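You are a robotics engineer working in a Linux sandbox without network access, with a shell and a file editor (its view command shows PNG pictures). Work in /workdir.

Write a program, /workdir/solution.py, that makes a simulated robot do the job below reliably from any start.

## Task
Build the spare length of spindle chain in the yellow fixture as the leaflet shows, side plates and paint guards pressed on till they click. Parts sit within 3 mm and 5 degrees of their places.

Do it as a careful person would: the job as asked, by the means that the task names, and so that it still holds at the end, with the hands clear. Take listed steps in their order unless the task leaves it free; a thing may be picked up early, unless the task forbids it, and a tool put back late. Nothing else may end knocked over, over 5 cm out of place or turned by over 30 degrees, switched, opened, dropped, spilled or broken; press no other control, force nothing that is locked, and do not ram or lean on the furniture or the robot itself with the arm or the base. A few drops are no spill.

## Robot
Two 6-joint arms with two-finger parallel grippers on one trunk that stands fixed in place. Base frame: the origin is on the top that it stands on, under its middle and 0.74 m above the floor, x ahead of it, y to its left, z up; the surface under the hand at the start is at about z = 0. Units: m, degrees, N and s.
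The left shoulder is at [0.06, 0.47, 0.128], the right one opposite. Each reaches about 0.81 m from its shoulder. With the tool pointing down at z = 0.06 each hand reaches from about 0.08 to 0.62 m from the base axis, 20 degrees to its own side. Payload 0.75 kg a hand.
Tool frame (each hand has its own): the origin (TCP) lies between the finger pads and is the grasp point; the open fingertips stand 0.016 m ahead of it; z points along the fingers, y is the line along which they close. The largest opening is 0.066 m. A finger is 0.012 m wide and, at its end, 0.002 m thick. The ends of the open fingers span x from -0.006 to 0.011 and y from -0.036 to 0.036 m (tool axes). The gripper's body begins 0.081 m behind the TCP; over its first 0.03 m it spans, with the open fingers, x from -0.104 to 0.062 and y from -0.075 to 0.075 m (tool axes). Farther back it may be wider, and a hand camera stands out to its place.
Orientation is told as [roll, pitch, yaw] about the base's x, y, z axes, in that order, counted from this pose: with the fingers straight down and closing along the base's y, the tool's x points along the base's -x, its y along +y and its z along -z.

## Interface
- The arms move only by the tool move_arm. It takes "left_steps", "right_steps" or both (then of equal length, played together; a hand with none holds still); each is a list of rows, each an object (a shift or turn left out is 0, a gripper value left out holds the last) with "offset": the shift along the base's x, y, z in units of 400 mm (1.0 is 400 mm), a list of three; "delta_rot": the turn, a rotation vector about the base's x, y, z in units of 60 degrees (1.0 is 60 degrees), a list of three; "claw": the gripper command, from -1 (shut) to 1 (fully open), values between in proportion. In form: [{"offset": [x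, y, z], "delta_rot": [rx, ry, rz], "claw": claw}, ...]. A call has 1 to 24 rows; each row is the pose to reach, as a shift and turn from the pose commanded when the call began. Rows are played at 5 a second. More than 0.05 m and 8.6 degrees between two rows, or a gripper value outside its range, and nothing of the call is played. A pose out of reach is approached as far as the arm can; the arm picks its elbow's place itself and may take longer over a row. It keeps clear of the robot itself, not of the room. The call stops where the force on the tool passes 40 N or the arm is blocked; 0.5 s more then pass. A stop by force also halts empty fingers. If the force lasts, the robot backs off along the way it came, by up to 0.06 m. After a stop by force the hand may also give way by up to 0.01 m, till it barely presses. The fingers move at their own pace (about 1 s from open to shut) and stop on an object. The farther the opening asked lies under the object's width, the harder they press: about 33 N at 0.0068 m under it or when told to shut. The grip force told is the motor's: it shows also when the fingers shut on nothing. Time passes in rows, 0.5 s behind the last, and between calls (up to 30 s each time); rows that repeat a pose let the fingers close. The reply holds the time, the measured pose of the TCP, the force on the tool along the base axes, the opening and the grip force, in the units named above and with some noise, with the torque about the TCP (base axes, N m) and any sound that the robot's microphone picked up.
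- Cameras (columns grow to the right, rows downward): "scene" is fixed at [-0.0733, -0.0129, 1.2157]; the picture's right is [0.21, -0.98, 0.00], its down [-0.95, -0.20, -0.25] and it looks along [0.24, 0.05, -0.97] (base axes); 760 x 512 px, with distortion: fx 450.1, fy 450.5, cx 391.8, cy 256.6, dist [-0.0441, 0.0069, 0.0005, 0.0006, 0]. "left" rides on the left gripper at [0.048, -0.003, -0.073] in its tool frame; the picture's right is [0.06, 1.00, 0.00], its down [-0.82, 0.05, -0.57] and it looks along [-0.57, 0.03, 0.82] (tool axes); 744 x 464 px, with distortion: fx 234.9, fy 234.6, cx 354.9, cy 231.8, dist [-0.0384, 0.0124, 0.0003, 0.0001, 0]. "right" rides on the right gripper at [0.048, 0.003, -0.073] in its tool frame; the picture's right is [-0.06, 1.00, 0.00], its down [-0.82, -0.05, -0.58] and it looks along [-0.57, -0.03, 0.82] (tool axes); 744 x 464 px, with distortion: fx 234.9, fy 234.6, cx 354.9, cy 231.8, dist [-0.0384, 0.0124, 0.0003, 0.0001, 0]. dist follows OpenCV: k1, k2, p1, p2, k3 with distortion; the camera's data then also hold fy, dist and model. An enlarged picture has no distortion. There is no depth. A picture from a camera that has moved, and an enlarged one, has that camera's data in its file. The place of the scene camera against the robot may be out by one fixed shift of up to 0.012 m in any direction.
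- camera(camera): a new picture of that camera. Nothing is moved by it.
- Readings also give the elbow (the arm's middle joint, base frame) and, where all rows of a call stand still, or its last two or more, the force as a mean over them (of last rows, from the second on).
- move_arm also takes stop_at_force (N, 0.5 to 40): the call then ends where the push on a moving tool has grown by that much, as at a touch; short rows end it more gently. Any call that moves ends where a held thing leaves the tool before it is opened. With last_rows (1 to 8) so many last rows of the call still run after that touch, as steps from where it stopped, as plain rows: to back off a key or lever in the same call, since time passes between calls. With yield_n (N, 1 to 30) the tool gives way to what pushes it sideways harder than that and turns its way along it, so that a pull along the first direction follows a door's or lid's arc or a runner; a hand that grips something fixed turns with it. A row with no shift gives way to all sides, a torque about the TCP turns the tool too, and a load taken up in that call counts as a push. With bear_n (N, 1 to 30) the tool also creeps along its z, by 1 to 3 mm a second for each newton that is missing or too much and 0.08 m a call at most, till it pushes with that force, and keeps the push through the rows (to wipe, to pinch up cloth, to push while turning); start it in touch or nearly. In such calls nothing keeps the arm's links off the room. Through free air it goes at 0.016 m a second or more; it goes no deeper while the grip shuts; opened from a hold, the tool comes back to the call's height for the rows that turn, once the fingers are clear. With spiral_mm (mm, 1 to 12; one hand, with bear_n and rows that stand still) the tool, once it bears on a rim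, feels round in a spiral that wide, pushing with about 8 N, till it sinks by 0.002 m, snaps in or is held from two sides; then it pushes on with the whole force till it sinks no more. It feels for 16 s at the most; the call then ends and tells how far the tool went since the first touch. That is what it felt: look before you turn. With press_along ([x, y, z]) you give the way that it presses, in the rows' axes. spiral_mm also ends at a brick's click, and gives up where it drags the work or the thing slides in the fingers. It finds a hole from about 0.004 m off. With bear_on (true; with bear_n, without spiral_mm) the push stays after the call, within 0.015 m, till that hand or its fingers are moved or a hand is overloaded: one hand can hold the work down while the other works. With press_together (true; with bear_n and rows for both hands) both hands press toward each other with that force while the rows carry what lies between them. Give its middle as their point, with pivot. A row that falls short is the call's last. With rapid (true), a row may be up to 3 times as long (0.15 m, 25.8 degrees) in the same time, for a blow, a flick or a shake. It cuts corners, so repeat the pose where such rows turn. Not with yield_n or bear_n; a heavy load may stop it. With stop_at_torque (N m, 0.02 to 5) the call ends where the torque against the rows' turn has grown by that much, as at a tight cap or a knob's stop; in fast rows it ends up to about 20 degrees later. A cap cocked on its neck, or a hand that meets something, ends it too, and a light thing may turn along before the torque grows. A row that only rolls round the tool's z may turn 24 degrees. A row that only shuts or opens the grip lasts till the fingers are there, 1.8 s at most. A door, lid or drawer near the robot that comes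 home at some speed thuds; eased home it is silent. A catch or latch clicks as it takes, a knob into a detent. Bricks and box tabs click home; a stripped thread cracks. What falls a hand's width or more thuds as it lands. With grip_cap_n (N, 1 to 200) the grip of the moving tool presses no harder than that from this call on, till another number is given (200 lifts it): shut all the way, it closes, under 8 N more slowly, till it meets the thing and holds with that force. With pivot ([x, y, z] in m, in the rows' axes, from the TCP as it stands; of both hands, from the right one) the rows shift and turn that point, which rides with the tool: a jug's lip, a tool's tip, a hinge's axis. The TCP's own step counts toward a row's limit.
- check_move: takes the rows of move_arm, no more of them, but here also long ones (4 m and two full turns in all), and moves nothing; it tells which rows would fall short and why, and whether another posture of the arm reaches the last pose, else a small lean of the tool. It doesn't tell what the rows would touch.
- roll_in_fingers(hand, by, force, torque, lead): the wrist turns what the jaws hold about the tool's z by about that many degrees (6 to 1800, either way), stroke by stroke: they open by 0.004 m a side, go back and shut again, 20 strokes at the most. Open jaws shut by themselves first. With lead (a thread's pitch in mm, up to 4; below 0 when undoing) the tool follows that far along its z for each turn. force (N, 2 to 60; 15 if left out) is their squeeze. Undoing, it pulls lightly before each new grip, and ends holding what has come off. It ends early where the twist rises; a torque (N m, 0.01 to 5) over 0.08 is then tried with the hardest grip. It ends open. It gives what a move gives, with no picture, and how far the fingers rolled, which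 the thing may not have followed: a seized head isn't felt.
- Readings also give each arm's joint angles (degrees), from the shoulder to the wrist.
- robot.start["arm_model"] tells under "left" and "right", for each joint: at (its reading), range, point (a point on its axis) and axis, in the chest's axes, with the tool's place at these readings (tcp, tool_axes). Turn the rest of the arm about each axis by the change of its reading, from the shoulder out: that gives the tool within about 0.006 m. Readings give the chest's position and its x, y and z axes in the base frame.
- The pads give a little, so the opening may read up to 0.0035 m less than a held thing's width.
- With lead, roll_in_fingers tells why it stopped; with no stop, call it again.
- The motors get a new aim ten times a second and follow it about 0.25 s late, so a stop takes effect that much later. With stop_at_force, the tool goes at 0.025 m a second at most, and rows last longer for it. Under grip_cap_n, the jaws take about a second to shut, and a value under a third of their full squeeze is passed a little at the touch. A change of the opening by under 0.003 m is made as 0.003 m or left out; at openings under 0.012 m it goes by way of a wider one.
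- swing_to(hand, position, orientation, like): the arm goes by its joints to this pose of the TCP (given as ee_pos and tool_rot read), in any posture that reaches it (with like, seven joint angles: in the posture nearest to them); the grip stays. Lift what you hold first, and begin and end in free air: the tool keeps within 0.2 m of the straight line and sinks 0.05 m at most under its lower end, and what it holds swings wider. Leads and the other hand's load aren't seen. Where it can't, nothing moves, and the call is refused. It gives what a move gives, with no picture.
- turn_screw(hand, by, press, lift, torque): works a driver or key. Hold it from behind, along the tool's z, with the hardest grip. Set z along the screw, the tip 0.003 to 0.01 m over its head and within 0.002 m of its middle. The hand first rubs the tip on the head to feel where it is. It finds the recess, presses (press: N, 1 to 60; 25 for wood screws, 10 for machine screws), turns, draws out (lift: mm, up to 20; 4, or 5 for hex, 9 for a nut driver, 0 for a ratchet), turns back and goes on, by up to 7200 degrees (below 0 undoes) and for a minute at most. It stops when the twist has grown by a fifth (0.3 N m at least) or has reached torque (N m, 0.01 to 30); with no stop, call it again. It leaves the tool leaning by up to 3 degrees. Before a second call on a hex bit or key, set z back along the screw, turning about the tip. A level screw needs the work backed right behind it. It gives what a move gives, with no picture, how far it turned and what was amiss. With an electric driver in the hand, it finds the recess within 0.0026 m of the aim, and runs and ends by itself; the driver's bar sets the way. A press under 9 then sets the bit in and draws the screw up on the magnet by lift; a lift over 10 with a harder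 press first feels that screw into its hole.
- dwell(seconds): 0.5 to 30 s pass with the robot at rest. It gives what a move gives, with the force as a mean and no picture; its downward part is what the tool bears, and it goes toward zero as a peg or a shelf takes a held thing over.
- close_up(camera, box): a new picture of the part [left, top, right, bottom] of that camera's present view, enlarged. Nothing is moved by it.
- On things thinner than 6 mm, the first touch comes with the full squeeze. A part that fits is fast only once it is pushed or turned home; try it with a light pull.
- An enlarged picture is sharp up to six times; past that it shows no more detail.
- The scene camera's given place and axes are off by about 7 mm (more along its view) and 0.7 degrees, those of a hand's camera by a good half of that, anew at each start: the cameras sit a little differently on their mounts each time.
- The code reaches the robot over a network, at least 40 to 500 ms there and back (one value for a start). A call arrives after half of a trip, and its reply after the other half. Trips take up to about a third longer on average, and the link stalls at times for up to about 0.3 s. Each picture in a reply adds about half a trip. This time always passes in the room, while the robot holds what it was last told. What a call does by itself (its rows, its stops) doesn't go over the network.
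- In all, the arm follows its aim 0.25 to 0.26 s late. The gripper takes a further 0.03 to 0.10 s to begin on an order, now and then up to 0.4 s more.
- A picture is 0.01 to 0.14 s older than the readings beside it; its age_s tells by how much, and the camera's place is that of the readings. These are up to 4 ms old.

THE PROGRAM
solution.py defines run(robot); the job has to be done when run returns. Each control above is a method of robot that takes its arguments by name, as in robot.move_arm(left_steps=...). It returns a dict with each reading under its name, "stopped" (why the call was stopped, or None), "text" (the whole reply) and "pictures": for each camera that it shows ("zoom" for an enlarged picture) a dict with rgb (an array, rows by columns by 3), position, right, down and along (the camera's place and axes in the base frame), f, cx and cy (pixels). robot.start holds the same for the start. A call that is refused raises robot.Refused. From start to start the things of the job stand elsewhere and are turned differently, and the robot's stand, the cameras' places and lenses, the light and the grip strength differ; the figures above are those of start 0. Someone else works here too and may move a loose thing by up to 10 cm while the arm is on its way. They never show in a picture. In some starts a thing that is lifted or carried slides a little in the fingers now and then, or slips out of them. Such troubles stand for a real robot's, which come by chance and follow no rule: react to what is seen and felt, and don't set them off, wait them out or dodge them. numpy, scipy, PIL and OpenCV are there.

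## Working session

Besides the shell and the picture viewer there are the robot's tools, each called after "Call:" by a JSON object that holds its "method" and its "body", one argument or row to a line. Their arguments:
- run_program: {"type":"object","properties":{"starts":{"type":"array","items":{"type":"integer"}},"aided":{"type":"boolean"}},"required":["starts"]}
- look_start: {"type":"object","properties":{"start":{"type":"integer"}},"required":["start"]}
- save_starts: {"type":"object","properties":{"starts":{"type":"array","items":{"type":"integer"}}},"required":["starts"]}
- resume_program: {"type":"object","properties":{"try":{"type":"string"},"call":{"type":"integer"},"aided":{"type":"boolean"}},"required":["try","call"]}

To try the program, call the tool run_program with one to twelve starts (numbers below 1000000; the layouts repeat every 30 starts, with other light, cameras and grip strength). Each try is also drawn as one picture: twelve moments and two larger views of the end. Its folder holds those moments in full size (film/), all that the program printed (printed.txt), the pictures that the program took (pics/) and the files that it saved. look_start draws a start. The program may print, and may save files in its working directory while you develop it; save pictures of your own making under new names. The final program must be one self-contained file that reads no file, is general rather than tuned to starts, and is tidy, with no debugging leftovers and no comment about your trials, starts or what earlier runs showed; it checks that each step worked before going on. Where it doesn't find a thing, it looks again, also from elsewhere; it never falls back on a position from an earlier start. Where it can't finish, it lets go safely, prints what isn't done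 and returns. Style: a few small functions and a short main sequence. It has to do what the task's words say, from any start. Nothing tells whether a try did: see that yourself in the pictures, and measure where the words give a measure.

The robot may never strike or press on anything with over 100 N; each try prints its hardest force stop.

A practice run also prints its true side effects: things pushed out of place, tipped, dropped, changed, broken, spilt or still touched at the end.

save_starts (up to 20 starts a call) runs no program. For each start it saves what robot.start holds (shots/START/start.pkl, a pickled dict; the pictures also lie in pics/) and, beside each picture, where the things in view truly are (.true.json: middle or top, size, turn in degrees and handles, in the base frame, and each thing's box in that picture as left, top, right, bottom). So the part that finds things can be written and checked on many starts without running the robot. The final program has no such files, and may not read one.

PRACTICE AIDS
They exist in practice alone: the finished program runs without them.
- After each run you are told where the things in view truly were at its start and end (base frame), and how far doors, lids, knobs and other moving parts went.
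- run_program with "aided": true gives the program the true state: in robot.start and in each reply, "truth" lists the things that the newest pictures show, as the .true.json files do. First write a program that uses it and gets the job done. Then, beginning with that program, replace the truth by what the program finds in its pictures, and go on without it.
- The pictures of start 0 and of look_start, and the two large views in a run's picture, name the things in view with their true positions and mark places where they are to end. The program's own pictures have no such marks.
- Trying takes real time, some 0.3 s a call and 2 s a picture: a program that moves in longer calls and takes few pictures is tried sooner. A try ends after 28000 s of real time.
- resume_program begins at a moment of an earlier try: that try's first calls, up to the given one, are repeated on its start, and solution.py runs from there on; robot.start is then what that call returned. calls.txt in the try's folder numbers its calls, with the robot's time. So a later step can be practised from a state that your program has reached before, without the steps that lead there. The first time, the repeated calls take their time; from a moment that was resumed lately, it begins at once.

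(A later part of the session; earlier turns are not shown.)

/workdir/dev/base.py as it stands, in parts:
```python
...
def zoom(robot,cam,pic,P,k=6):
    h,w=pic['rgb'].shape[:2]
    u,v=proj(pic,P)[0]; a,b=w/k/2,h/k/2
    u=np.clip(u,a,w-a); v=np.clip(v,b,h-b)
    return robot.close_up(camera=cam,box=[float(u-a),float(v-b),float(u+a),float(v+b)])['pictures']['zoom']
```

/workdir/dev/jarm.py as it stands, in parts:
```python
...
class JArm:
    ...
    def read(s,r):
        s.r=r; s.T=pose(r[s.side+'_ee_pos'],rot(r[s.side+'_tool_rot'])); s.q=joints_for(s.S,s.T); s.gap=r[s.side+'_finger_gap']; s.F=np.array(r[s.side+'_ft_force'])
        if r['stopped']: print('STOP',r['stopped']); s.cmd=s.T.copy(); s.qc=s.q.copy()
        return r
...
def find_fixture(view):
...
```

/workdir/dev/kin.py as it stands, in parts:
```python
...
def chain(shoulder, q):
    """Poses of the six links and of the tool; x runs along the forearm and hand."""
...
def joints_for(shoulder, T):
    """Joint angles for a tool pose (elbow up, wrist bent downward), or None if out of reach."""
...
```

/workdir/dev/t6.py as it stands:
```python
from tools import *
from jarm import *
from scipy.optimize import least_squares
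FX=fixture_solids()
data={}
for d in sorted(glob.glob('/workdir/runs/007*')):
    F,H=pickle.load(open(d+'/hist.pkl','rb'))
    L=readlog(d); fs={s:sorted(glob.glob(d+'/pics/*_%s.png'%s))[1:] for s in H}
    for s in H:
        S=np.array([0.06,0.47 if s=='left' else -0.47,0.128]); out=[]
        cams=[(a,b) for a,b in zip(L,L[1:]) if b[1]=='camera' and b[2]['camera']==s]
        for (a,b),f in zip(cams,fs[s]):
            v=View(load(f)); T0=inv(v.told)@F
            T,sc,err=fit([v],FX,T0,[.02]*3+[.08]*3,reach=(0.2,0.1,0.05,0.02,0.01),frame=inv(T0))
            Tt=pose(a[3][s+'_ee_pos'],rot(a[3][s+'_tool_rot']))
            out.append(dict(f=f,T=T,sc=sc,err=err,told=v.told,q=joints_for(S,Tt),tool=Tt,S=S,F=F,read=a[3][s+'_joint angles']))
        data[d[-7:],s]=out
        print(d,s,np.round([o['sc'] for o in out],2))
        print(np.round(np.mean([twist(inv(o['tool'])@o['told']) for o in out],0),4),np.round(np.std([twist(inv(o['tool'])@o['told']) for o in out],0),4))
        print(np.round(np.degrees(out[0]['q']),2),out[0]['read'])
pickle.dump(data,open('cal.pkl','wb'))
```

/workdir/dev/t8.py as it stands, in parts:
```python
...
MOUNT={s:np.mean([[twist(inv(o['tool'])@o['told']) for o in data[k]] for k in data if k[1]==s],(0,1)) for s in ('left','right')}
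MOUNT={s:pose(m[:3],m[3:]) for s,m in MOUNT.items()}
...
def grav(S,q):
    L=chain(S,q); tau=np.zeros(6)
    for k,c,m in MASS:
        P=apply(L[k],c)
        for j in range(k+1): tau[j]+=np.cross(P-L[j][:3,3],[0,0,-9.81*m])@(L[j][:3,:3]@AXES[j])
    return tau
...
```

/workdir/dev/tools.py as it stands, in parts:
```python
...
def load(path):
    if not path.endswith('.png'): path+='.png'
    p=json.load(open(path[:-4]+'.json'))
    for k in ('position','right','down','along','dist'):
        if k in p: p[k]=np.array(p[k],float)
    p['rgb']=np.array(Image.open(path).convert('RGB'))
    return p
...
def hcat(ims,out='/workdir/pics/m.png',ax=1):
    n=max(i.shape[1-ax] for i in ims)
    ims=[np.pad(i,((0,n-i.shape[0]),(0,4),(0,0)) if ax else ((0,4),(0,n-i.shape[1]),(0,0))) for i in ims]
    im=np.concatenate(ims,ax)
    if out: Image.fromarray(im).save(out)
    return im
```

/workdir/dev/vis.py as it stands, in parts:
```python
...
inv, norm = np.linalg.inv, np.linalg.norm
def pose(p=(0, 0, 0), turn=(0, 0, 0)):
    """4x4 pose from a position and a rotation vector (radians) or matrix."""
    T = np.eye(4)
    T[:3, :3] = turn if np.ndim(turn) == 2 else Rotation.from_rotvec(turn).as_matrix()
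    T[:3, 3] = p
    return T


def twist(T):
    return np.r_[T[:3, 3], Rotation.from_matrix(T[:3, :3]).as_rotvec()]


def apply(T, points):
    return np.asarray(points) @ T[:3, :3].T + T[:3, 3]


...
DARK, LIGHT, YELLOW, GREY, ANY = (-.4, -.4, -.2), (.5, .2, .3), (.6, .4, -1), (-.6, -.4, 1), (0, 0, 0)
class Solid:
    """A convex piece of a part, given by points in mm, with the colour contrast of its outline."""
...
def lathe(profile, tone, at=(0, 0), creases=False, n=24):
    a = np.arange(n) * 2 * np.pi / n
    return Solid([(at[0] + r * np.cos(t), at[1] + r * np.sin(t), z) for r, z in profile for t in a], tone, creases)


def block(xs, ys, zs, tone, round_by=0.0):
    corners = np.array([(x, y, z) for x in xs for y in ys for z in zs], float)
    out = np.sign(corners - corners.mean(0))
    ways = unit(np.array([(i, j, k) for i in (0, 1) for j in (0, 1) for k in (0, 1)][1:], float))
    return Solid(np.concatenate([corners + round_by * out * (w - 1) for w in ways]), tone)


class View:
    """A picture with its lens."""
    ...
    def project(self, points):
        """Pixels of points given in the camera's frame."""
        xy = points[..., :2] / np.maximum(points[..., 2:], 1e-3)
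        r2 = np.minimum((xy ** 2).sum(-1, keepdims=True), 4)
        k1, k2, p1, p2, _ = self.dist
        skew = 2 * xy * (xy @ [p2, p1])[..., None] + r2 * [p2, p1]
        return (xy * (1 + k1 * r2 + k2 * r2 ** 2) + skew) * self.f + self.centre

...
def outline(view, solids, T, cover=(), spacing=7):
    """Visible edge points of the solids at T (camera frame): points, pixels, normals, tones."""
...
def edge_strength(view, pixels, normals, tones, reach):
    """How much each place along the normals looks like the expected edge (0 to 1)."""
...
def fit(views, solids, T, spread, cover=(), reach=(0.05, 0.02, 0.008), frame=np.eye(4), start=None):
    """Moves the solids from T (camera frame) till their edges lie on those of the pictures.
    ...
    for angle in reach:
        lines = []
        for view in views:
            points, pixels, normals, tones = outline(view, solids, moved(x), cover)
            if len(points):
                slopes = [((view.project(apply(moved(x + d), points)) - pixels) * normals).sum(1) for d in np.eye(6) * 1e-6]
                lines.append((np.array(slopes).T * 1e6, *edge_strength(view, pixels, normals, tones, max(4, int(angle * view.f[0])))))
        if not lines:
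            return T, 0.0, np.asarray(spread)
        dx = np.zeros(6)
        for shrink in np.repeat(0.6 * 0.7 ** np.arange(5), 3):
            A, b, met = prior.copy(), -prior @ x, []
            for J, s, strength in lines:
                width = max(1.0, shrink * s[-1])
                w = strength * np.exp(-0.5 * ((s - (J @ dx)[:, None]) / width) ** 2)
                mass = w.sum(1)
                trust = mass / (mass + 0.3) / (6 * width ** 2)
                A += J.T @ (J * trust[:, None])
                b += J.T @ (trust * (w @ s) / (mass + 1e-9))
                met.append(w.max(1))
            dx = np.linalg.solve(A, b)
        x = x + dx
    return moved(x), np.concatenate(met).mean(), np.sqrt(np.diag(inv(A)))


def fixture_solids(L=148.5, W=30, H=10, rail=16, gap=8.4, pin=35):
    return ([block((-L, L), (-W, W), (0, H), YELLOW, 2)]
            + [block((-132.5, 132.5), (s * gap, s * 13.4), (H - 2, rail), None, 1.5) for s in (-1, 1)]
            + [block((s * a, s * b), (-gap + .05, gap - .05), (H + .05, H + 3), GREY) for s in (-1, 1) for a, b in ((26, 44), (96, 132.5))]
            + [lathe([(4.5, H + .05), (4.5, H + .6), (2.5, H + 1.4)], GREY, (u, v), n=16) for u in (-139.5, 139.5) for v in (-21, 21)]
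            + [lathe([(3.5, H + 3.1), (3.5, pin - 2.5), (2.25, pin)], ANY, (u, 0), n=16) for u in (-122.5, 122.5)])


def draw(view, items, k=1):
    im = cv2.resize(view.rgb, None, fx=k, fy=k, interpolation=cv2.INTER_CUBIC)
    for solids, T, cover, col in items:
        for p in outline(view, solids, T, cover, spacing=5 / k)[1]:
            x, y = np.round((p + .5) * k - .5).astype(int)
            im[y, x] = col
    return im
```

View /workdir/pics/m.png

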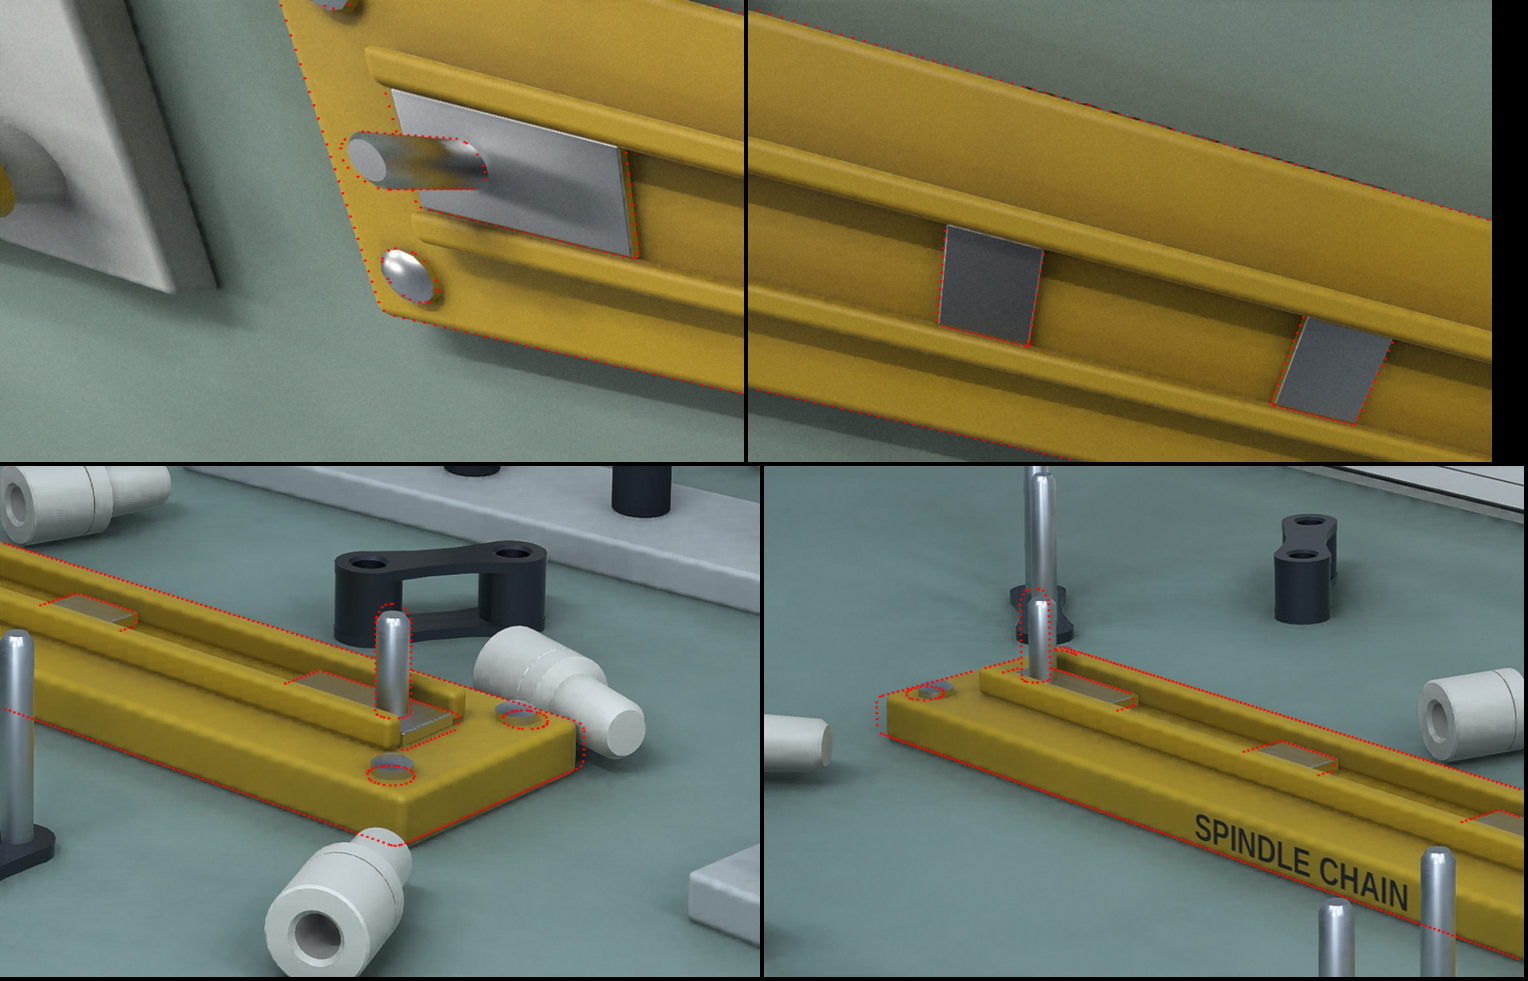

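```bash
cd /workdir/dev; cat > ba.py <<'E'
from tools import *
from vis import *
from scipy.spatial import cKDTree
np.set_printoptions(linewidth=220,suppress=True,precision=2)
def dr(v,items):
    im=v.rgb.copy()
    for it in items:
        for p in outline(v,it[0],it[1],it[2] if len(it)>2 else (),spacing=6)[1]: cv2.circle(im,tuple(np.round(p*16).astype(int)),10,(255,0,0),-1,cv2.LINE_AA,4)
    return im
def bundle(model,p0,sig,groups,reaches=(12,10,8,6,5,4,3,3),spread=np.r_[[.02]*3,[.05]*3]):
    """groups: list of [views,T,cover]; returns dims"""
    p=p0.copy()
    for reach in reaches:
        n=len(p); N=n+6*len(groups); A=np.zeros((N,N)); b=np.zeros(N); A[:n,:n]=np.diag(1/sig**2); b[:n]=(p0-p)/sig**2
        M=model(p); Ms=[model(p+0.1*e) for e in np.eye(n)]; rs=[]
        for g,(views,T,cover) in enumerate(groups):
            k=slice(n+6*g,n+6*g+6); A[k,k]+=np.diag(1/spread**2)
            for v in views:
                P,px,nr,tn=outline(v,M,T,cover)
                if len(P)<3: continue
                rc=reach if v.f[0]>400 else max(3,reach//3)
                s,st=edge_strength(v,px,nr,tn,rc); w=st*np.exp(-.5*(s/(rc*.6))**2); i=w.argmax(1)
                w=w*(abs(s-s[i][:,None])<=1.5); m=w.sum(1); off=w@s/(m+1e-9); wt=m/(m+.3)/(1+(off/(rc*.35))**2)
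                J=np.zeros((len(P),N))
                def dist(Mx):
                    _,q,qn,_=outline(v,Mx,T,cover,spacing=2); j=cKDTree(np.c_[q,qn*8]).query(np.c_[px,nr*8])[1]; return ((q[j]-px)*qn[j]).sum(1)
                d0=dist(M)
                for j in range(n): J[:,j]=np.clip((dist(Ms[j])-d0)/0.1,-v.f[0]/60,v.f[0]/60)
                J[:,k]=np.array([((v.project(apply(T@pose(d[:3],d[3:]),P))-px)*nr).sum(1) for d in np.eye(6)*1e-6]).T*1e6
                A+=J.T@(J*wt[:,None]); b+=J.T@(wt*off); rs.append((np.average(off**2,weights=wt+1e-9))**.5)
        x=np.linalg.solve(A,b); p=p+x[:n]
        for g in range(len(groups)): groups[g][1]=groups[g][1]@pose(x[n+6*g:n+6*g+3],x[n+6*g+3:n+6*g+6])
    return p,np.sqrt(np.diag(inv(A)))[:n],np.array(rs)
E
cat > t10.py <<'E'
from ba import *
from jarm import find_fixture
names='L W H rail gap pin rb rr sp s1 s2 s3 s4 ru rv rrad rh ro'.split()
p0=np.array([148.0,29.5,11,17,8.4,34,1.5,1.5,3,26,44,96,132,139.5,21,4.5,1.2,13.4])
def fx(p):
    L,W,H,rail,gap,pin,rb,rr,sp,s1,s2,s3,s4,ru,rv,rrad,rh,ro=p
    return ([block((-L, L), (-W, W), (0, H), YELLOW, rb)]
            + [block((-s4, s4), (s * gap, s * ro), (H - 2, rail), None, rr) for s in (-1, 1)]
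            + [block((s * a, s * b), (-gap + .05, gap - .05), (H + sp-.05, H + sp), GREY) for s in (-1, 1) for a, b in ((s1, s2), (s3, s4))]
            + [lathe([(rrad, H + rh-.05), (rrad, H + rh)], GREY, (u, v), n=16) for u in (-ru, ru) for v in (-rv, rv)]
            + [lathe([(3.5, H + sp+.1), (3.5, pin - 2.5), (2.25, pin)], ANY, (u, 0), n=16) for u in (-122.5, 122.5)])
FX=fx(p0); G=[]
d='/workdir/runs/004_start2/pics/'
vs=[View(load(d+n)) for n in ('091_left','092_zoom','093_zoom','094_zoom')]
F=pose([0.25,-0.008,0],[0,0,np.radians(-90.3)]); T0=inv(vs[0].told)@F
T,sc,err=fit(vs[:1],FX,T0,[.02]*3+[.08]*3,reach=(0.2,0.1,0.05,0.02,0.01),frame=inv(T0))
G.append([vs,T,()])
for d,ns in (('005_start10',('000_scene','013_zoom','014_zoom','015_zoom','007_zoom')),('002_start2',('002_scene','008_zoom','009_zoom'))):
    vs=[View(load('/workdir/runs/'+d+'/pics/'+n)) for n in ns]
    F=find_fixture(vs[0])[1];T0=inv(vs[0].told)@F
    T,sc,err=fit(vs[:1],FX,T0,[.03]*3+[.01]*3,reach=(0.03,0.02,0.01))
    T,sc,err=fit(vs,FX,T,[.02]*3+[.01]*3,reach=(0.004,0.002,0.001)); G.append([vs[1:],T,()])
data=pickle.load(open('cal.pkl','rb'))
for k in data:
    for o in sorted(data[k],key=lambda o:-o['sc'])[:4]: G.append([[View(load(o['f']))],o['T'],()])
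p,e,rs=bundle(fx,p0,np.full(len(p0),1.5),G)
for a,b,c in zip(names,p,e): print(a,'%.2f+-%.2f'%(b,c),end='; ')
print(rs)
FX=fx(p)
hcat([hcat([dr(v,[(FX,G[0][1])]) for v in G[0][0][1:3]],None),hcat([dr(G[1][0][i],[(FX,G[1][1])]) for i in (0,2)],None)],ax=0)
E
time python3 t10.py
```

```text
L 149.03+-0.04; W 29.83+-0.02; H 11.72+-0.07; rail 17.00+-1.50; gap 8.24+-0.02; pin 35.93+-0.07; rb 1.90+-0.10; rr 1.50+-1.50; sp 2.88+-0.05; s1 25.76+-0.03; s2 44.15+-0.04; s3 95.73+-0.04; s4 132.33+-0.02; ru 139.16+-0.04; rv 20.87+-0.03; rrad 4.55+-0.02; rh 2.05+-0.05; ro 13.40+-1.50; [0.5  0.25 0.3  0.17 0.33 0.28 0.28 0.36 0.2  0.21 0.28 0.28 0.3  0.27 0.21 0.29 0.26 0.25 0.16 0.28 0.23 0.29 0.2  0.26 0.32 0.35 0.24 0.26 0.3  0.34 0.26 0.28 0.28 0.33]
real	0m32.369s
user	0m50.654s
sys	0m0.390s
```

View /workdir/pics/m.png

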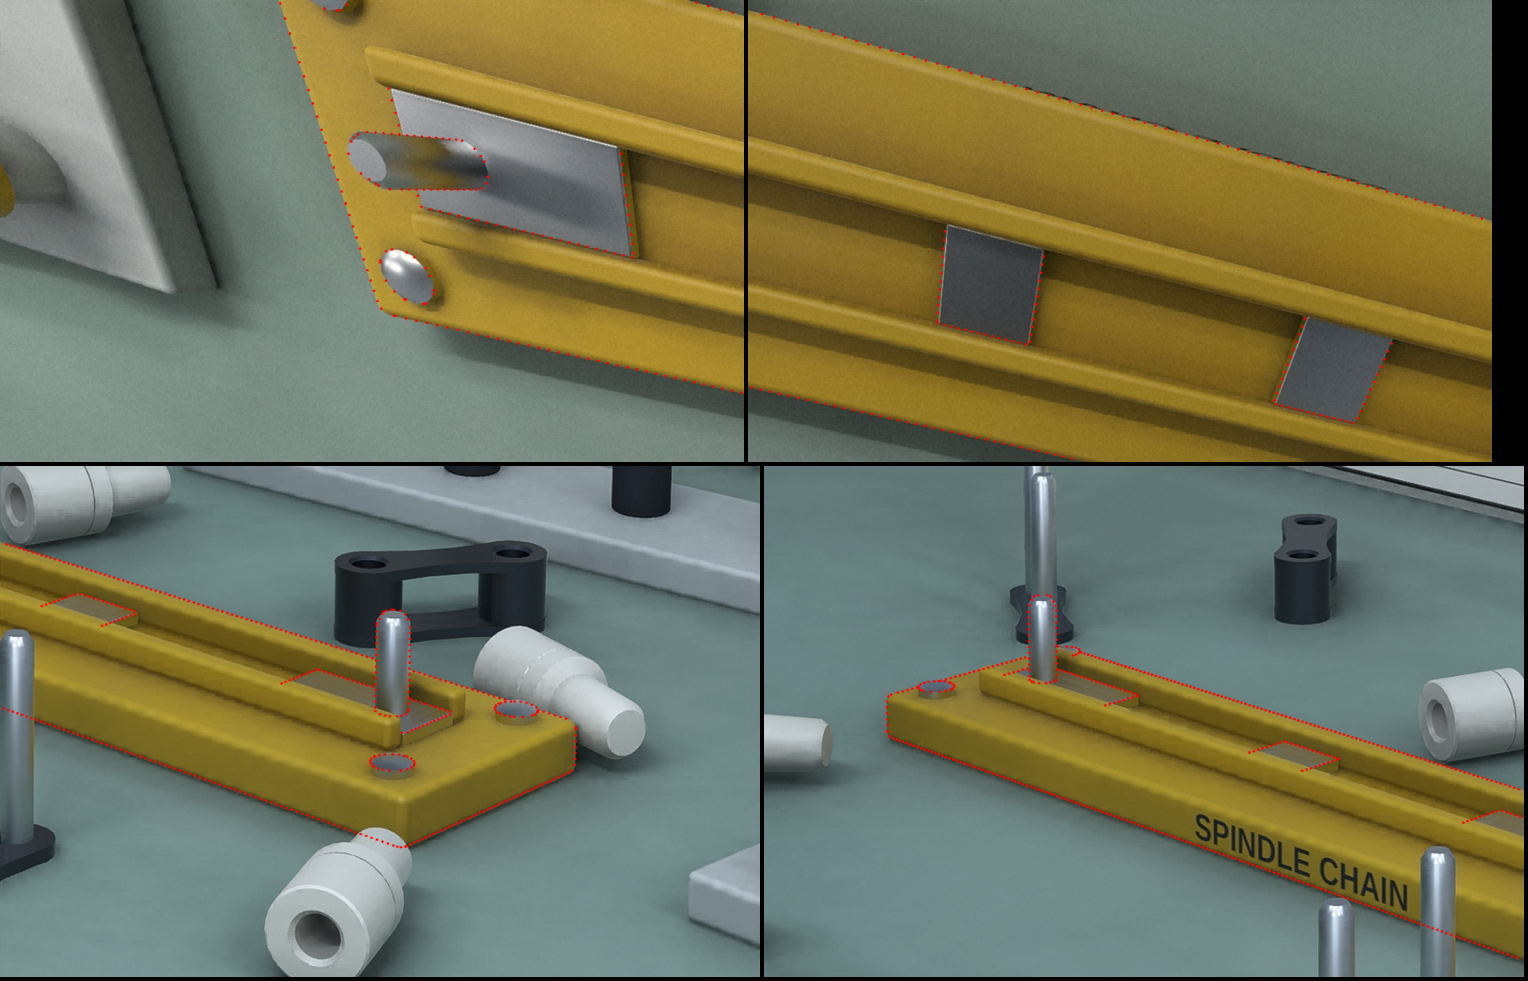

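```bash
cd /workdir/dev; python3 - <<'E'
s=open('vis.py').read()
a=s.index('def fixture_solids'); b=s.index('def draw')
s=s[:a]+'''def fixture_solids():
    return ([block((-149.3, 149.3), (-29.9, 29.9), (0, 12), YELLOW, 2)]
            + [block((-132.5, 132.5), (s * 8.3, s * 13.3), (10, 18), None, 1.5) for s in (-1, 1)]
            + [block((s * a, s * b), (-8.25, 8.25), (14.95, 15), GREY) for s in (-1, 1) for a, b in ((25.8, 44.2), (95.8, 132.5))]
            + [lathe([(4.55, 14.05), (4.55, 14.1)], GREY, (u, v), n=16) for u in (-139.4, 139.4) for v in (-20.9, 20.9)]
            + [lathe([(3.5, 15.1), (3.5, 33.7), (2.25, 36.2)], ANY, (u, 0), n=16) for u in (-122.5, 122.5)])


'''+s[b:]
open('vis.py','w').write(s)
E
python3 t6.py >/dev/null; python3 t8.py; python3 - <<'E'
from tools import *
fs=sorted(glob.glob('/workdir/runs/007_start8/pics/*zoom.png'))
ims=[(255*(load(f)['rgb']/255.)**0.5).astype(np.uint8) for f in fs]
hcat([hcat(ims[:2],None),hcat(ims[3:5],None)],ax=0)
print(fs[:2],{k:v for k,v in load(fs[0]).items() if k!='rgb'})
E
```

```text
_start1 0 rms mm [1.12 1.26 1.16] deg [0.92 0.59 0.66] F [255.49  90.13] -90.48
_start1 1 rms mm [0.99 1.28 1.06] deg [0.91 0.58 0.66] F [255.74  90.01] -90.47
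_start1 2 rms mm [0.95 1.3  1.03] deg [0.9  0.57 0.65] F [256.33  90.23] -90.4
   off [-2.36  1.62 -3.91  5.06 -1.62  0.37] cam [ 1.55  2.21 -7.13] [ 0.35 -0.33 -0.25] comp [ 0.01  0.87 -0.5  -0.88  0.04] bl [0.11 0.   0.06]
   off [-0.74 -0.25  0.81  2.74 -0.73  3.44] cam [ 1.02 -0.56  1.76] [0.26 0.41 0.26] comp [-0.03 -0.05  1.23  0.66 -0.15] bl [-0.13 -0.14 -0.37]
_start8 0 rms mm [0.54 0.47 0.55] deg [0.54 0.29 0.4 ] F [259.22 -12.44] -90.33
_start8 1 rms mm [0.49 0.38 0.48] deg [0.52 0.23 0.33] F [258.42 -11.05] -90.27
_start8 2 rms mm [0.51 0.4  0.47] deg [0.51 0.23 0.31] F [258.32 -11.13] -90.28
   off [ 0.03  0.17 -0.08 -1.88 -0.91  0.28] cam [-1.35  0.98  1.71] [-0.09 -0.11 -0.04] comp [ 0.05 -0.06 -0.13 -0.9  -0.01] bl [-0.07  0.03  0.02]
   off [ 0.21  0.66  0.29 -0.63 -0.82 -1.45] cam [ 2.68  0.73 -0.16] [ 0.19 -0.07 -0.12] comp [-0.02 -0.01 -1.05 -1.03 -0.18] bl [ 0.07  0.07 -0.18]
start12 0 rms mm [0.55 0.4  0.71] deg [0.39 0.25 0.25] F [256.99  -6.43] -89.39
start12 1 rms mm [0.4  0.37 0.79] deg [0.38 0.24 0.24] F [257.11  -7.2 ] -89.43
start12 2 rms mm [0.42 0.35 0.78] deg [0.38 0.24 0.23] F [257.03  -7.05] -89.42
   off [-0.28  0.12  0.34  1.86  0.52  1.43] cam [ 3.35 -0.66 -1.75] [0.05 0.6  0.25] comp [-0.02 -0.08 -0.33  0.09 -0.07] bl [-0.02 -0.06 -0.12]
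   off [-0.15 -0.39  0.96  1.02 -0.03 -1.17] cam [ 2.89 -2.28  2.5 ] [-0.2  -0.19 -0.2 ] comp [ 0.03 -0.25 -0.27  1.01  0.06] bl [ 0.06 -0.02  0.14]
['/workdir/runs/007_start8/pics/005_zoom.png', '/workdir/runs/007_start8/pics/007_zoom.png'] {'position': array([0.2954, 0.2934, 0.3159]), 'right': array([-0.0565,  0.9983,  0.0112]), 'down': array([0.8275, 0.0405, 0.56  ]), 'along': array([ 0.5586,  0.041 , -0.8284]), 'f': 683.6, 'cx': 356.7, 'cy': 331.5, 'age_s': 0.04}
```

View /workdir/pics/m.png

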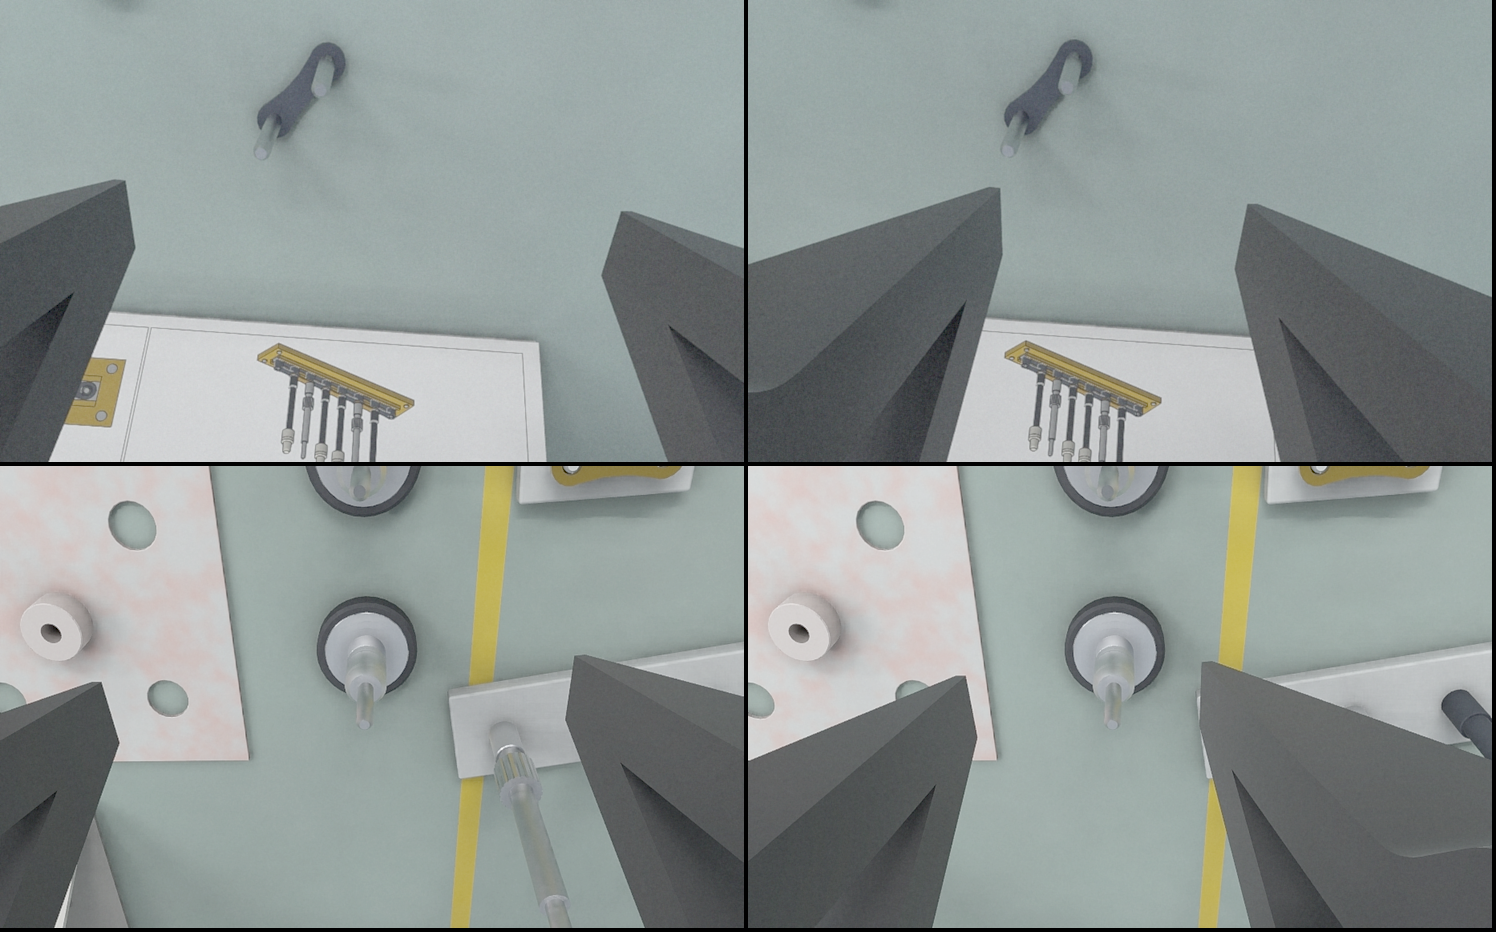

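```bash
cd /workdir/dev; cat > t11.py <<'E'
from t8 import *
for st in ('_start1','_start8'):
    F=data[st,'left'][0]['F']; x0=np.r_[F[:2,3],twist(F)[5],np.zeros(48)]
    x=least_squares(resid,x0,args=(st,1),loss='soft_l1',x_scale=0.01).x
    F=pose([x[0],x[1],0],[0,0,x[2]])
    for i,s in enumerate(('left','right')):
        if (st,s) not in (('_start1','left'),('_start8','right')): continue
        p=x[3+24*i:27+24*i]; print(st,s)
        rows=[]
        for o in data[st,s]:
            if o['sc']<0.66: continue
            q=o['qq']+p[:6]+p[12:18]*o['tau']
            Tm=F@inv(o['T'])@inv(MOUNT[s]@pose(p[6:9],p[9:12]))
            qm=joints_for(o['S'],Tm)
            if qm is not None: rows.append(np.r_[np.degrees(o['qq']),np.degrees(qm-q),o['tau'][3:],o['sc']])
        print(np.array(sorted(rows,key=lambda r:r[5])))
E
python3 t11.py
cat > t12.py <<'E'
from ba import *
from t8 import MOUNT
names='xa xb za zb th  xn xf y1 t1 t2'.split()
p0=np.array([7,-4,16,16,1,16,-15,1,12,12.])
def fing(p,gap):
    xa,xb,za,zb,th,xn,xf,y1,t1,t2=p
    return [Solid([(x,s*(gap/2+y),z) for x,y,z in ((xa,0,za),(xb,0,zb),(xa,th,za),(xb,th,zb),(xn,y1,-15),(xf,y1,-15),(xn,t1,-15),(xf,t2,-15))],DARK) for s in (-1,1)]
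if __name__=='__main__':
  import ba
  # two gaps share one pose: give each view its own model through a wrapper
  o0=ba.outline
  def o1(v,M,T,cover=(),spacing=7):
    r=o0(v,M[v.gap],T,cover,spacing); k=r[0][:,2]>-0.008
    return [a[k] for a in r]
  ba.outline=o1
  G=[]
  for d in sorted(glob.glob('/workdir/runs/007*')):
    fs=sorted(glob.glob(d+'/pics/*zoom.png'))
    for s,k in (('left',0),('right',3)):
        vs=[View(load(f)) for f in fs[k:k+2]]; vs[0].gap=66; vs[1].gap=33
        T=inv(MOUNT[s])
        T=fit(vs[:1],fing(p0,66),T,[.004]*3+[.002]*3,reach=(.1,.05,.02),cover=[([block((-50,50),(-90,90),(-30,-8),None)],T,0)])[0]
        G.append([vs,T,()])
  T0=[g[1] for g in G]
  p,e,rs=bundle(lambda p:{g:fing(p,g) for g in (66,33)},p0,np.array([.01,2,.01,.3,1,3,3,1,3,3]),G,reaches=(30,25,20,12,8,5,4,3),spread=np.r_[[.02]*3,[.0001]*3])
  for a,b,c in zip(names,p,e): print(a,'%.2f+-%.2f'%(b,c),end='; ')
  print(rs)
  for g,s in zip(G,['left','right']*3): print(twist(inv(MOUNT[s])@inv(g[1]))*1000,(inv(g[1])[:3,3]-MOUNT[s][:3,3])*1000)
  M={g:fing(p,g) for g in (66,33)}
  hcat([dr(v,[(M,G[-1][1])])[130:] for v in G[-1][0]])
E
python3 t12.py
```

```text
_start1 left
[[ -72.18   23.86  -13.03   14.66  104.41 -146.01    1.49    0.29   -1.36   -1.43    0.72    2.42   -0.21   -0.35    0.      0.75]
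 [ -73.18    1.29   19.04   17.63   65.57 -111.3    -0.73   -0.18    0.36    0.73   -0.08   -0.74   -0.26    0.02   -0.01    0.72]
 [ -63.58   18.92  -19.06    0.92   96.17 -109.98    2.35    2.66   -4.08   -2.61    3.08    2.45   -0.09   -0.09    0.01    0.77]
 [ -75.04    6.72   -0.33   14.92   90.04  -92.8     0.16   -0.11   -0.12    0.07    0.      0.31   -0.26   -0.07    0.01    0.77]
 [ -74.99   11.87  -10.97   10.98   84.59  -76.44    1.12    0.12   -0.95   -0.96    0.38    1.22   -0.22    0.09   -0.      0.77]
 [ -50.33    7.6     1.35  -12.7    80.84  -42.11   -0.07   -0.01    0.33    0.11    0.04   -0.12    0.09    0.08   -0.01    0.79]
 [ -72.16    3.24   25.83   17.55   36.36  -37.2    -1.33   -0.24    0.32    2.76    0.49   -2.97   -0.14    0.34   -0.      0.75]
 [ -65.49    3.23   18.73   -4.3    43.76   -0.82    0.13   -0.3    -0.11   -0.53    0.4     0.48    0.03    0.38   -0.01    0.76]
 [ -56.93   -4.11   14.5    -6.03   73.2    42.31    1.91    0.38   -0.22   -1.85    0.11    2.34    0.13    0.15   -0.      0.78]
 [ -51.52   24.74  -21.76   -9.03  107.3    60.03    0.57   -0.18    0.67   -0.26   -0.43    0.49    0.18   -0.19   -0.03    0.76]
 [ -61.      3.85   14.94   -8.97   62.88   74.43    3.1     0.13    0.18   -4.71    0.08    4.93    0.17    0.13    0.01    0.68]
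 [ -51.68    8.11    5.86  -16.68   78.9   133.77   -0.19   -0.16    0.5     0.21   -0.57   -0.11    0.25   -0.09    0.01    0.73]]
_start8 right
[[  45.87    4.43   30.36   69.12   42.48 -152.09   -1.08    1.16   -1.46   -0.67    2.32    1.22   -0.41   -0.16   -0.05    0.69]
 [  66.1     6.38   10.65   -1.45   67.86 -151.67   -0.52    0.09   -0.19    0.85    0.19   -0.74   -0.02   -0.     -0.      0.79]
 [  66.88   51.32  -59.25    8.02  104.41 -124.41    0.16   -0.88    1.59   -0.59   -0.98    0.15   -0.16   -0.11    0.      0.72]
 [  57.41    8.86    9.78   20.82   58.22 -110.94    0.22    0.03   -0.21   -0.45    0.19    0.15   -0.28    0.12   -0.03    0.77]
 [  74.56    0.08   25.92  -23.3    32.13   83.21    1.05   -0.03    0.33   -3.26    0.23    3.33    0.2     0.34    0.04    0.76]
 [  80.82   42.79  -53.37  -21.05  108.7    83.88    0.66   -1.46    2.99   -0.74   -1.75    1.02    0.32   -0.06   -0.01    0.8 ]
 [  61.76   10.07  -10.88    2.16   85.42   88.77   -0.75    0.14    0.01    0.82   -0.03   -0.78    0.06    0.08    0.01    0.8 ]
 [  50.88    9.05   -6.84   12.9    85.4    95.03   -0.49    0.14    0.27    0.55   -0.18   -0.55   -0.07    0.03    0.      0.79]
 [  73.65    7.6     1.1   -11.27   66.87   97.95    0.18   -0.12    0.2    -0.26   -0.17    0.29    0.21    0.17    0.02    0.77]
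 [  54.65   50.23  -68.3    16.6   116.12  104.8    -0.16   -1.19    2.42    0.01   -1.37   -0.31   -0.09   -0.1    -0.02    0.7 ]
 [  68.19   28.31  -16.79   -9.2    87.62  111.32   -0.04    0.03   -0.06    0.19    0.07   -0.18    0.19   -0.13   -0.01    0.81]
 [  71.45    4.6     8.09   -5.25   53.56  131.36   -0.37   -0.07   -0.06    0.65    0.12   -0.58    0.12    0.24    0.03    0.8 ]]
xa 7.00+-0.01; xb -3.06+-0.06; za 16.00+-0.01; zb 15.96+-0.13; th 1.60+-0.10; xn 12.84+-0.16; xf -13.73+-0.15; y1 2.90+-0.06; t1 16.18+-0.40; t2 12.00+-3.00; [0.65 0.56 0.4  0.41 0.96 0.65 0.36 0.3  0.57 0.49 0.23 0.22]
[ 1.5  -1.14 -4.94  0.25 -0.   -0.62] [ 3.86  1.27 -3.38]
[ 2.15  0.28  2.44  0.04 -0.06  0.81] [-1.76  2.05  1.83]
[ 1.23 -0.39 -0.25  0.07  0.04 -0.91] [0.53 1.2  0.02]
[ 1.56  0.83  1.49 -0.12  0.02 -0.63] [-1.63  1.47  0.74]
[-2.12  0.92  4.83 -0.    0.12 -1.05] [-3.65 -1.9   3.42]
[ 2.49  0.34  0.82 -0.17  0.01 -0.45] [-0.9   2.44  0.47]
```

View /workdir/pics/m.png

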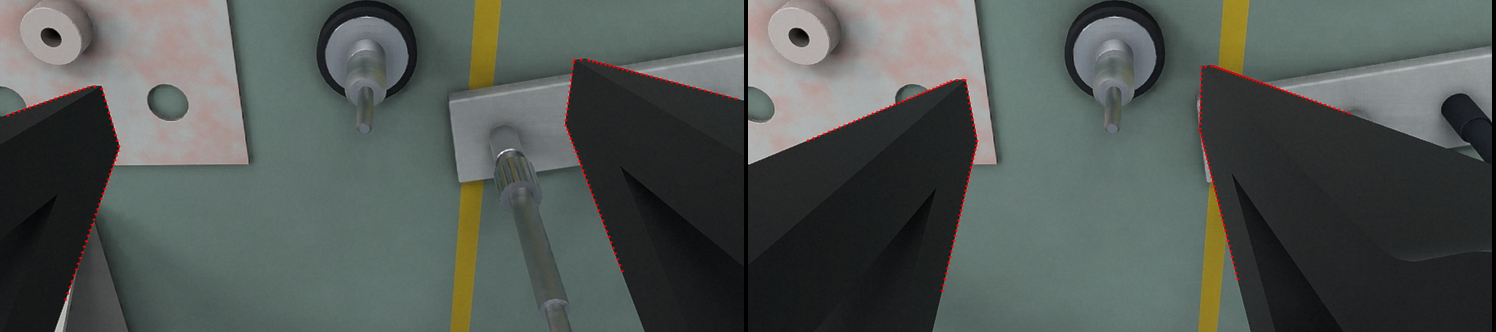

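```bash
cd /workdir/dev; sed -i 's/return moved(x), np.concatenate(met).mean(), np.sqrt(np.diag(inv(A)))/return moved(x), np.concatenate(met).mean(), A - prior/; s/return T, 0.0, np.asarray(spread)/return T, 0.0, 0 * prior/' vis.py
cat > t13.py <<'E'
from t8 import *
from vis import fixture_solids
FX=fixture_solids()
def model(o,p,s,mode):
    q=o['qq']; 
    q=q+p[:6]+(mode>0)*p[12:18]*o['tau']+(mode>1)*p[18:24]*np.tanh(o['tau']/0.03)+(mode>2)*(p[24:30]*np.sin(q)+p[30:36]*np.cos(q))+(mode>3)*(p[36:42]*o['dirn'])
    return chain(o['S'],q)[-1]@MOUNT[s]@pose(p[6:9],p[9:12])
K=42
def resid(x,st,mode):
    F=pose([x[0],x[1],0],[0,0,x[2]]); r=[]
    for i,s in enumerate(('left','right')):
        for o in data[st,s]:
            if o['sc']<0.6: continue
            C=model(o,x[3+K*i:3+K*i+K],s,mode)
            r.append(o['W']@twist(inv(o['T'])@inv(C)@F))
    pr=np.r_[[1,1,1],np.tile(np.r_[[.08]*6,[.003]*3,[.008]*3,[.03]*6,[.01]*6,[.02]*18],2)]
    return np.r_[np.ravel(r),(x*(np.arange(len(x))>2))/pr]
for st in sorted(set(k[0] for k in data)):
    F=data[st,'left'][0]['F']
    for s in ('left','right'):
        prev=None
        for o in data[st,s]:
            o['qq']=joints_for(o['S'],o['told']@inv(MOUNT[s])); o['tau']=grav(o['S'],o['qq']); o['v']=View(load(o['f']))
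            o['dirn']=np.zeros(6) if prev is None else np.sign(o['qq']-prev); prev=o['qq']
            o['T'],o['sc'],A=fit([o['v']],FX,o['T'],[.02]*3+[.1]*3,reach=(0.02,0.01)); o['W']=np.linalg.cholesky(A*6+1e-3*np.eye(6)).T
    x=np.r_[F[:2,3],twist(F)[5],np.zeros(2*K)]
    for mode in (0,0,1,2,3,4):
        R=least_squares(resid,x,args=(st,mode),loss='soft_l1',x_scale=0.01,max_nfev=12); x=R.x
        r=R.fun[:-len(x)].reshape(-1,6); F=pose([x[0],x[1],0],[0,0,x[2]])
        E=[]
        for i,s in enumerate(('left','right')):
            for o in data[st,s]:
                T0=inv(model(o,x[3+K*i:3+K*i+K],s,mode))@F
                if mode==0:
                    o['T'],o['sc'],A=fit([o['v']],FX,T0,[.01]*3+[.05]*3,reach=(0.04,0.02,0.01)); o['W']=np.linalg.cholesky(A*6+1e-3*np.eye(6)).T
                if o['sc']>0.6: E.append(twist(inv(o['T'])@T0))
        E=np.array(E)
        print(st,mode,len(r),'chi',r.std().round(2),'mm',E[:,:3].std(0)*1000,'deg',np.degrees(E[:,3:].std(0)),'F',x[:2]*1000,np.degrees(x[2]).round(2))
        if mode in (1,4):
          for i in (0,1):
            p=x[3+K*i:3+K*i+K]; print('   off',np.degrees(p[:6]),'cam',p[6:9]*1000,np.degrees(p[9:12]),'comp',np.degrees(p[13:18]),*(['bl',np.degrees(p[21:24]),'dir',np.degrees(p[36:])] if mode>1 else []))
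E
python3 t13.py
```

```text
_start1 0 29 chi 26.78 mm [3.17 3.39 3.85] deg [1.75 0.74 1.04] F [248.05  94.3 ] -88.62
_start1 0 28 chi 14.31 mm [3.45 2.59 3.58] deg [1.63 0.67 0.48] F [250.57  94.51] -88.09
_start1 1 29 chi 14.49 mm [3.18 2.28 3.44] deg [1.6  0.58 0.46] F [250.03  94.75] -88.11
   off [-0.21  0.38 -0.27  1.87 -0.68  0.45] cam [ 1.61 -4.14 -3.96] [ 0.01 -0.27  0.34] comp [ 0.09 -0.03  0.    0.02  0.  ]
   off [ 0.5   0.03 -0.08  1.67 -0.69  1.18] cam [ 3.83 -0.99  1.06] [-0.02 -0.57  1.02] comp [-0.01  0.02 -0.    0.   -0.  ]
_start1 2 29 chi 10.95 mm [2.62 1.64 2.7 ] deg [1.46 0.48 0.38] F [250.49  95.93] -88.32
_start1 3 29 chi 10.17 mm [2.34 1.51 2.45] deg [1.33 0.46 0.34] F [250.85  95.95] -88.39
_start1 4 29 chi 5.18 mm [1.33 0.91 1.85] deg [0.85 0.36 0.2 ] F [253.37  96.03] -88.74
   off [-1.14  0.36 -0.27  3.39 -0.94 -0.08] cam [ 1.05 -0.71 -8.65] [ 0.04 -0.18 -0.25] comp [ 0.11 -0.01  0.02  0.04  0.01] bl [ 0.03 -0.1   0.19] dir [ 0.08  0.46  0.08  0.14 -0.01 -0.03]
   off [ 0.4   0.13 -0.17  1.71 -0.86  1.39] cam [ 3.41 -0.6   1.74] [ 0.17 -0.6   1.21] comp [-0.02  0.03 -0.12  0.17 -0.01] bl [ 0.02 -0.02 -0.08] dir [-0.01 -0.01 -0.05  0.03 -0.01 -0.03]
_start8 0 30 chi 10.59 mm [1.17 1.84 1.38] deg [0.84 0.36 0.26] F [257.4   -8.84] -91.66
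_start8 0 30 chi 7.75 mm [0.97 1.33 1.12] deg [0.88 0.31 0.2 ] F [258.2   -9.68] -91.61
_start8 1 30 chi 4.71 mm [0.64 0.87 0.61] deg [0.65 0.24 0.1 ] F [258.43 -12.66] -91.35
   off [-0.43  0.03 -0.31 -1.17 -0.75  0.43] cam [-1.42 -0.2   4.04] [ 0.01 -0.29  0.31] comp [ 0.05 -0.07  0.13 -0.08 -0.  ]
   off [ 0.08  0.38  0.16 -0.49 -0.87 -0.28] cam [2.19 0.86 0.03] [-0.02  0.1  -0.28] comp [ 0.    0.09  0.01 -0.23 -0.01]
_start8 2 30 chi 1.5 mm [0.33 0.2  0.5 ] deg [0.45 0.18 0.08] F [261.39 -12.92] -90.36
_start8 3 30 chi 1.09 mm [0.23 0.18 0.36] deg [0.42 0.17 0.07] F [262.32 -12.62] -90.29
_start8 4 30 chi 0.79 mm [0.17 0.14 0.35] deg [0.44 0.2  0.06] F [263.04 -11.51] -90.13
   off [ 0.08  0.91 -0.19 -1.09 -1.17  0.48] cam [-1.9   0.8   2.69] [-0.01 -0.03  0.01] comp [ 0.02 -0.01 -0.48 -0.69 -0.13] bl [ 0.01  0.01 -0.07] dir [ 0.01 -0.01 -0.03  0.03 -0.03  0.  ]
   off [-0.18  1.89 -0.76 -0.61 -1.19 -2.59] cam [ 2.86  1.5  -1.71] [ 0.07 -0.32  0.53] comp [-0.22  0.28  0.26 -0.56  0.04] bl [-0.04 -0.03  0.07] dir [-0.06  0.03 -0.02 -0.04 -0.03  0.04]
start12 0 32 chi 13.73 mm [1.77 1.94 1.86] deg [0.71 0.5  1.14] F [257.89 -10.92] -89.91
start12 0 32 chi 9.63 mm [1.24 1.64 1.61] deg [0.59 0.41 0.75] F [256.39 -10.46] -89.7
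start12 1 31 chi 4.08 mm [0.98 0.59 0.84] deg [0.41 0.39 0.24] F [256.06  -8.34] -89.44
   off [-0.1  -0.05  0.09  1.27  0.23  0.83] cam [ 5.71 -1.7   0.18] [ 0.03 -0.28  0.79] comp [-0.06  0.09  0.03 -0.09 -0.  ]
   off [ 0.17 -0.02  0.17  0.63  0.35 -0.36] cam [ 0.76 -1.05  2.27] [ 0.05  0.34 -0.2 ] comp [ 0.   -0.07 -0.04  0.05  0.  ]
start12 2 31 chi 1.8 mm [0.66 0.23 0.59] deg [0.5  0.36 0.13] F [256.32  -6.72] -89.56
start12 3 31 chi 0.87 mm [0.38 0.16 0.66] deg [0.61 0.29 0.08] F [256.08  -7.02] -89.82
start12 4 31 chi 0.73 mm [0.35 0.12 0.64] deg [0.61 0.29 0.07] F [256.86  -7.36] -89.76
   off [-0.36 -1.11  1.12  1.93 -0.12  1.67] cam [ 4.26  0.76 -3.47] [0.02 0.32 0.15] comp [ 0.22 -0.28  0.48  0.03 -0.1 ] bl [-0.01 -0.08  0.  ] dir [ 0.    0.03  0.03 -0.02 -0.01 -0.01]
   off [ 0.95 -0.03  2.27  1.83  0.03 -1.15] cam [ 2.49  0.09 -0.04] [-0.11 -0.12 -0.15] comp [ 0.09 -0.79  0.56  0.96 -0.06] bl [-0.04 -0.01  0.02] dir [ 0.02 -0.04 -0.04 -0.   -0.02 -0.06]
```

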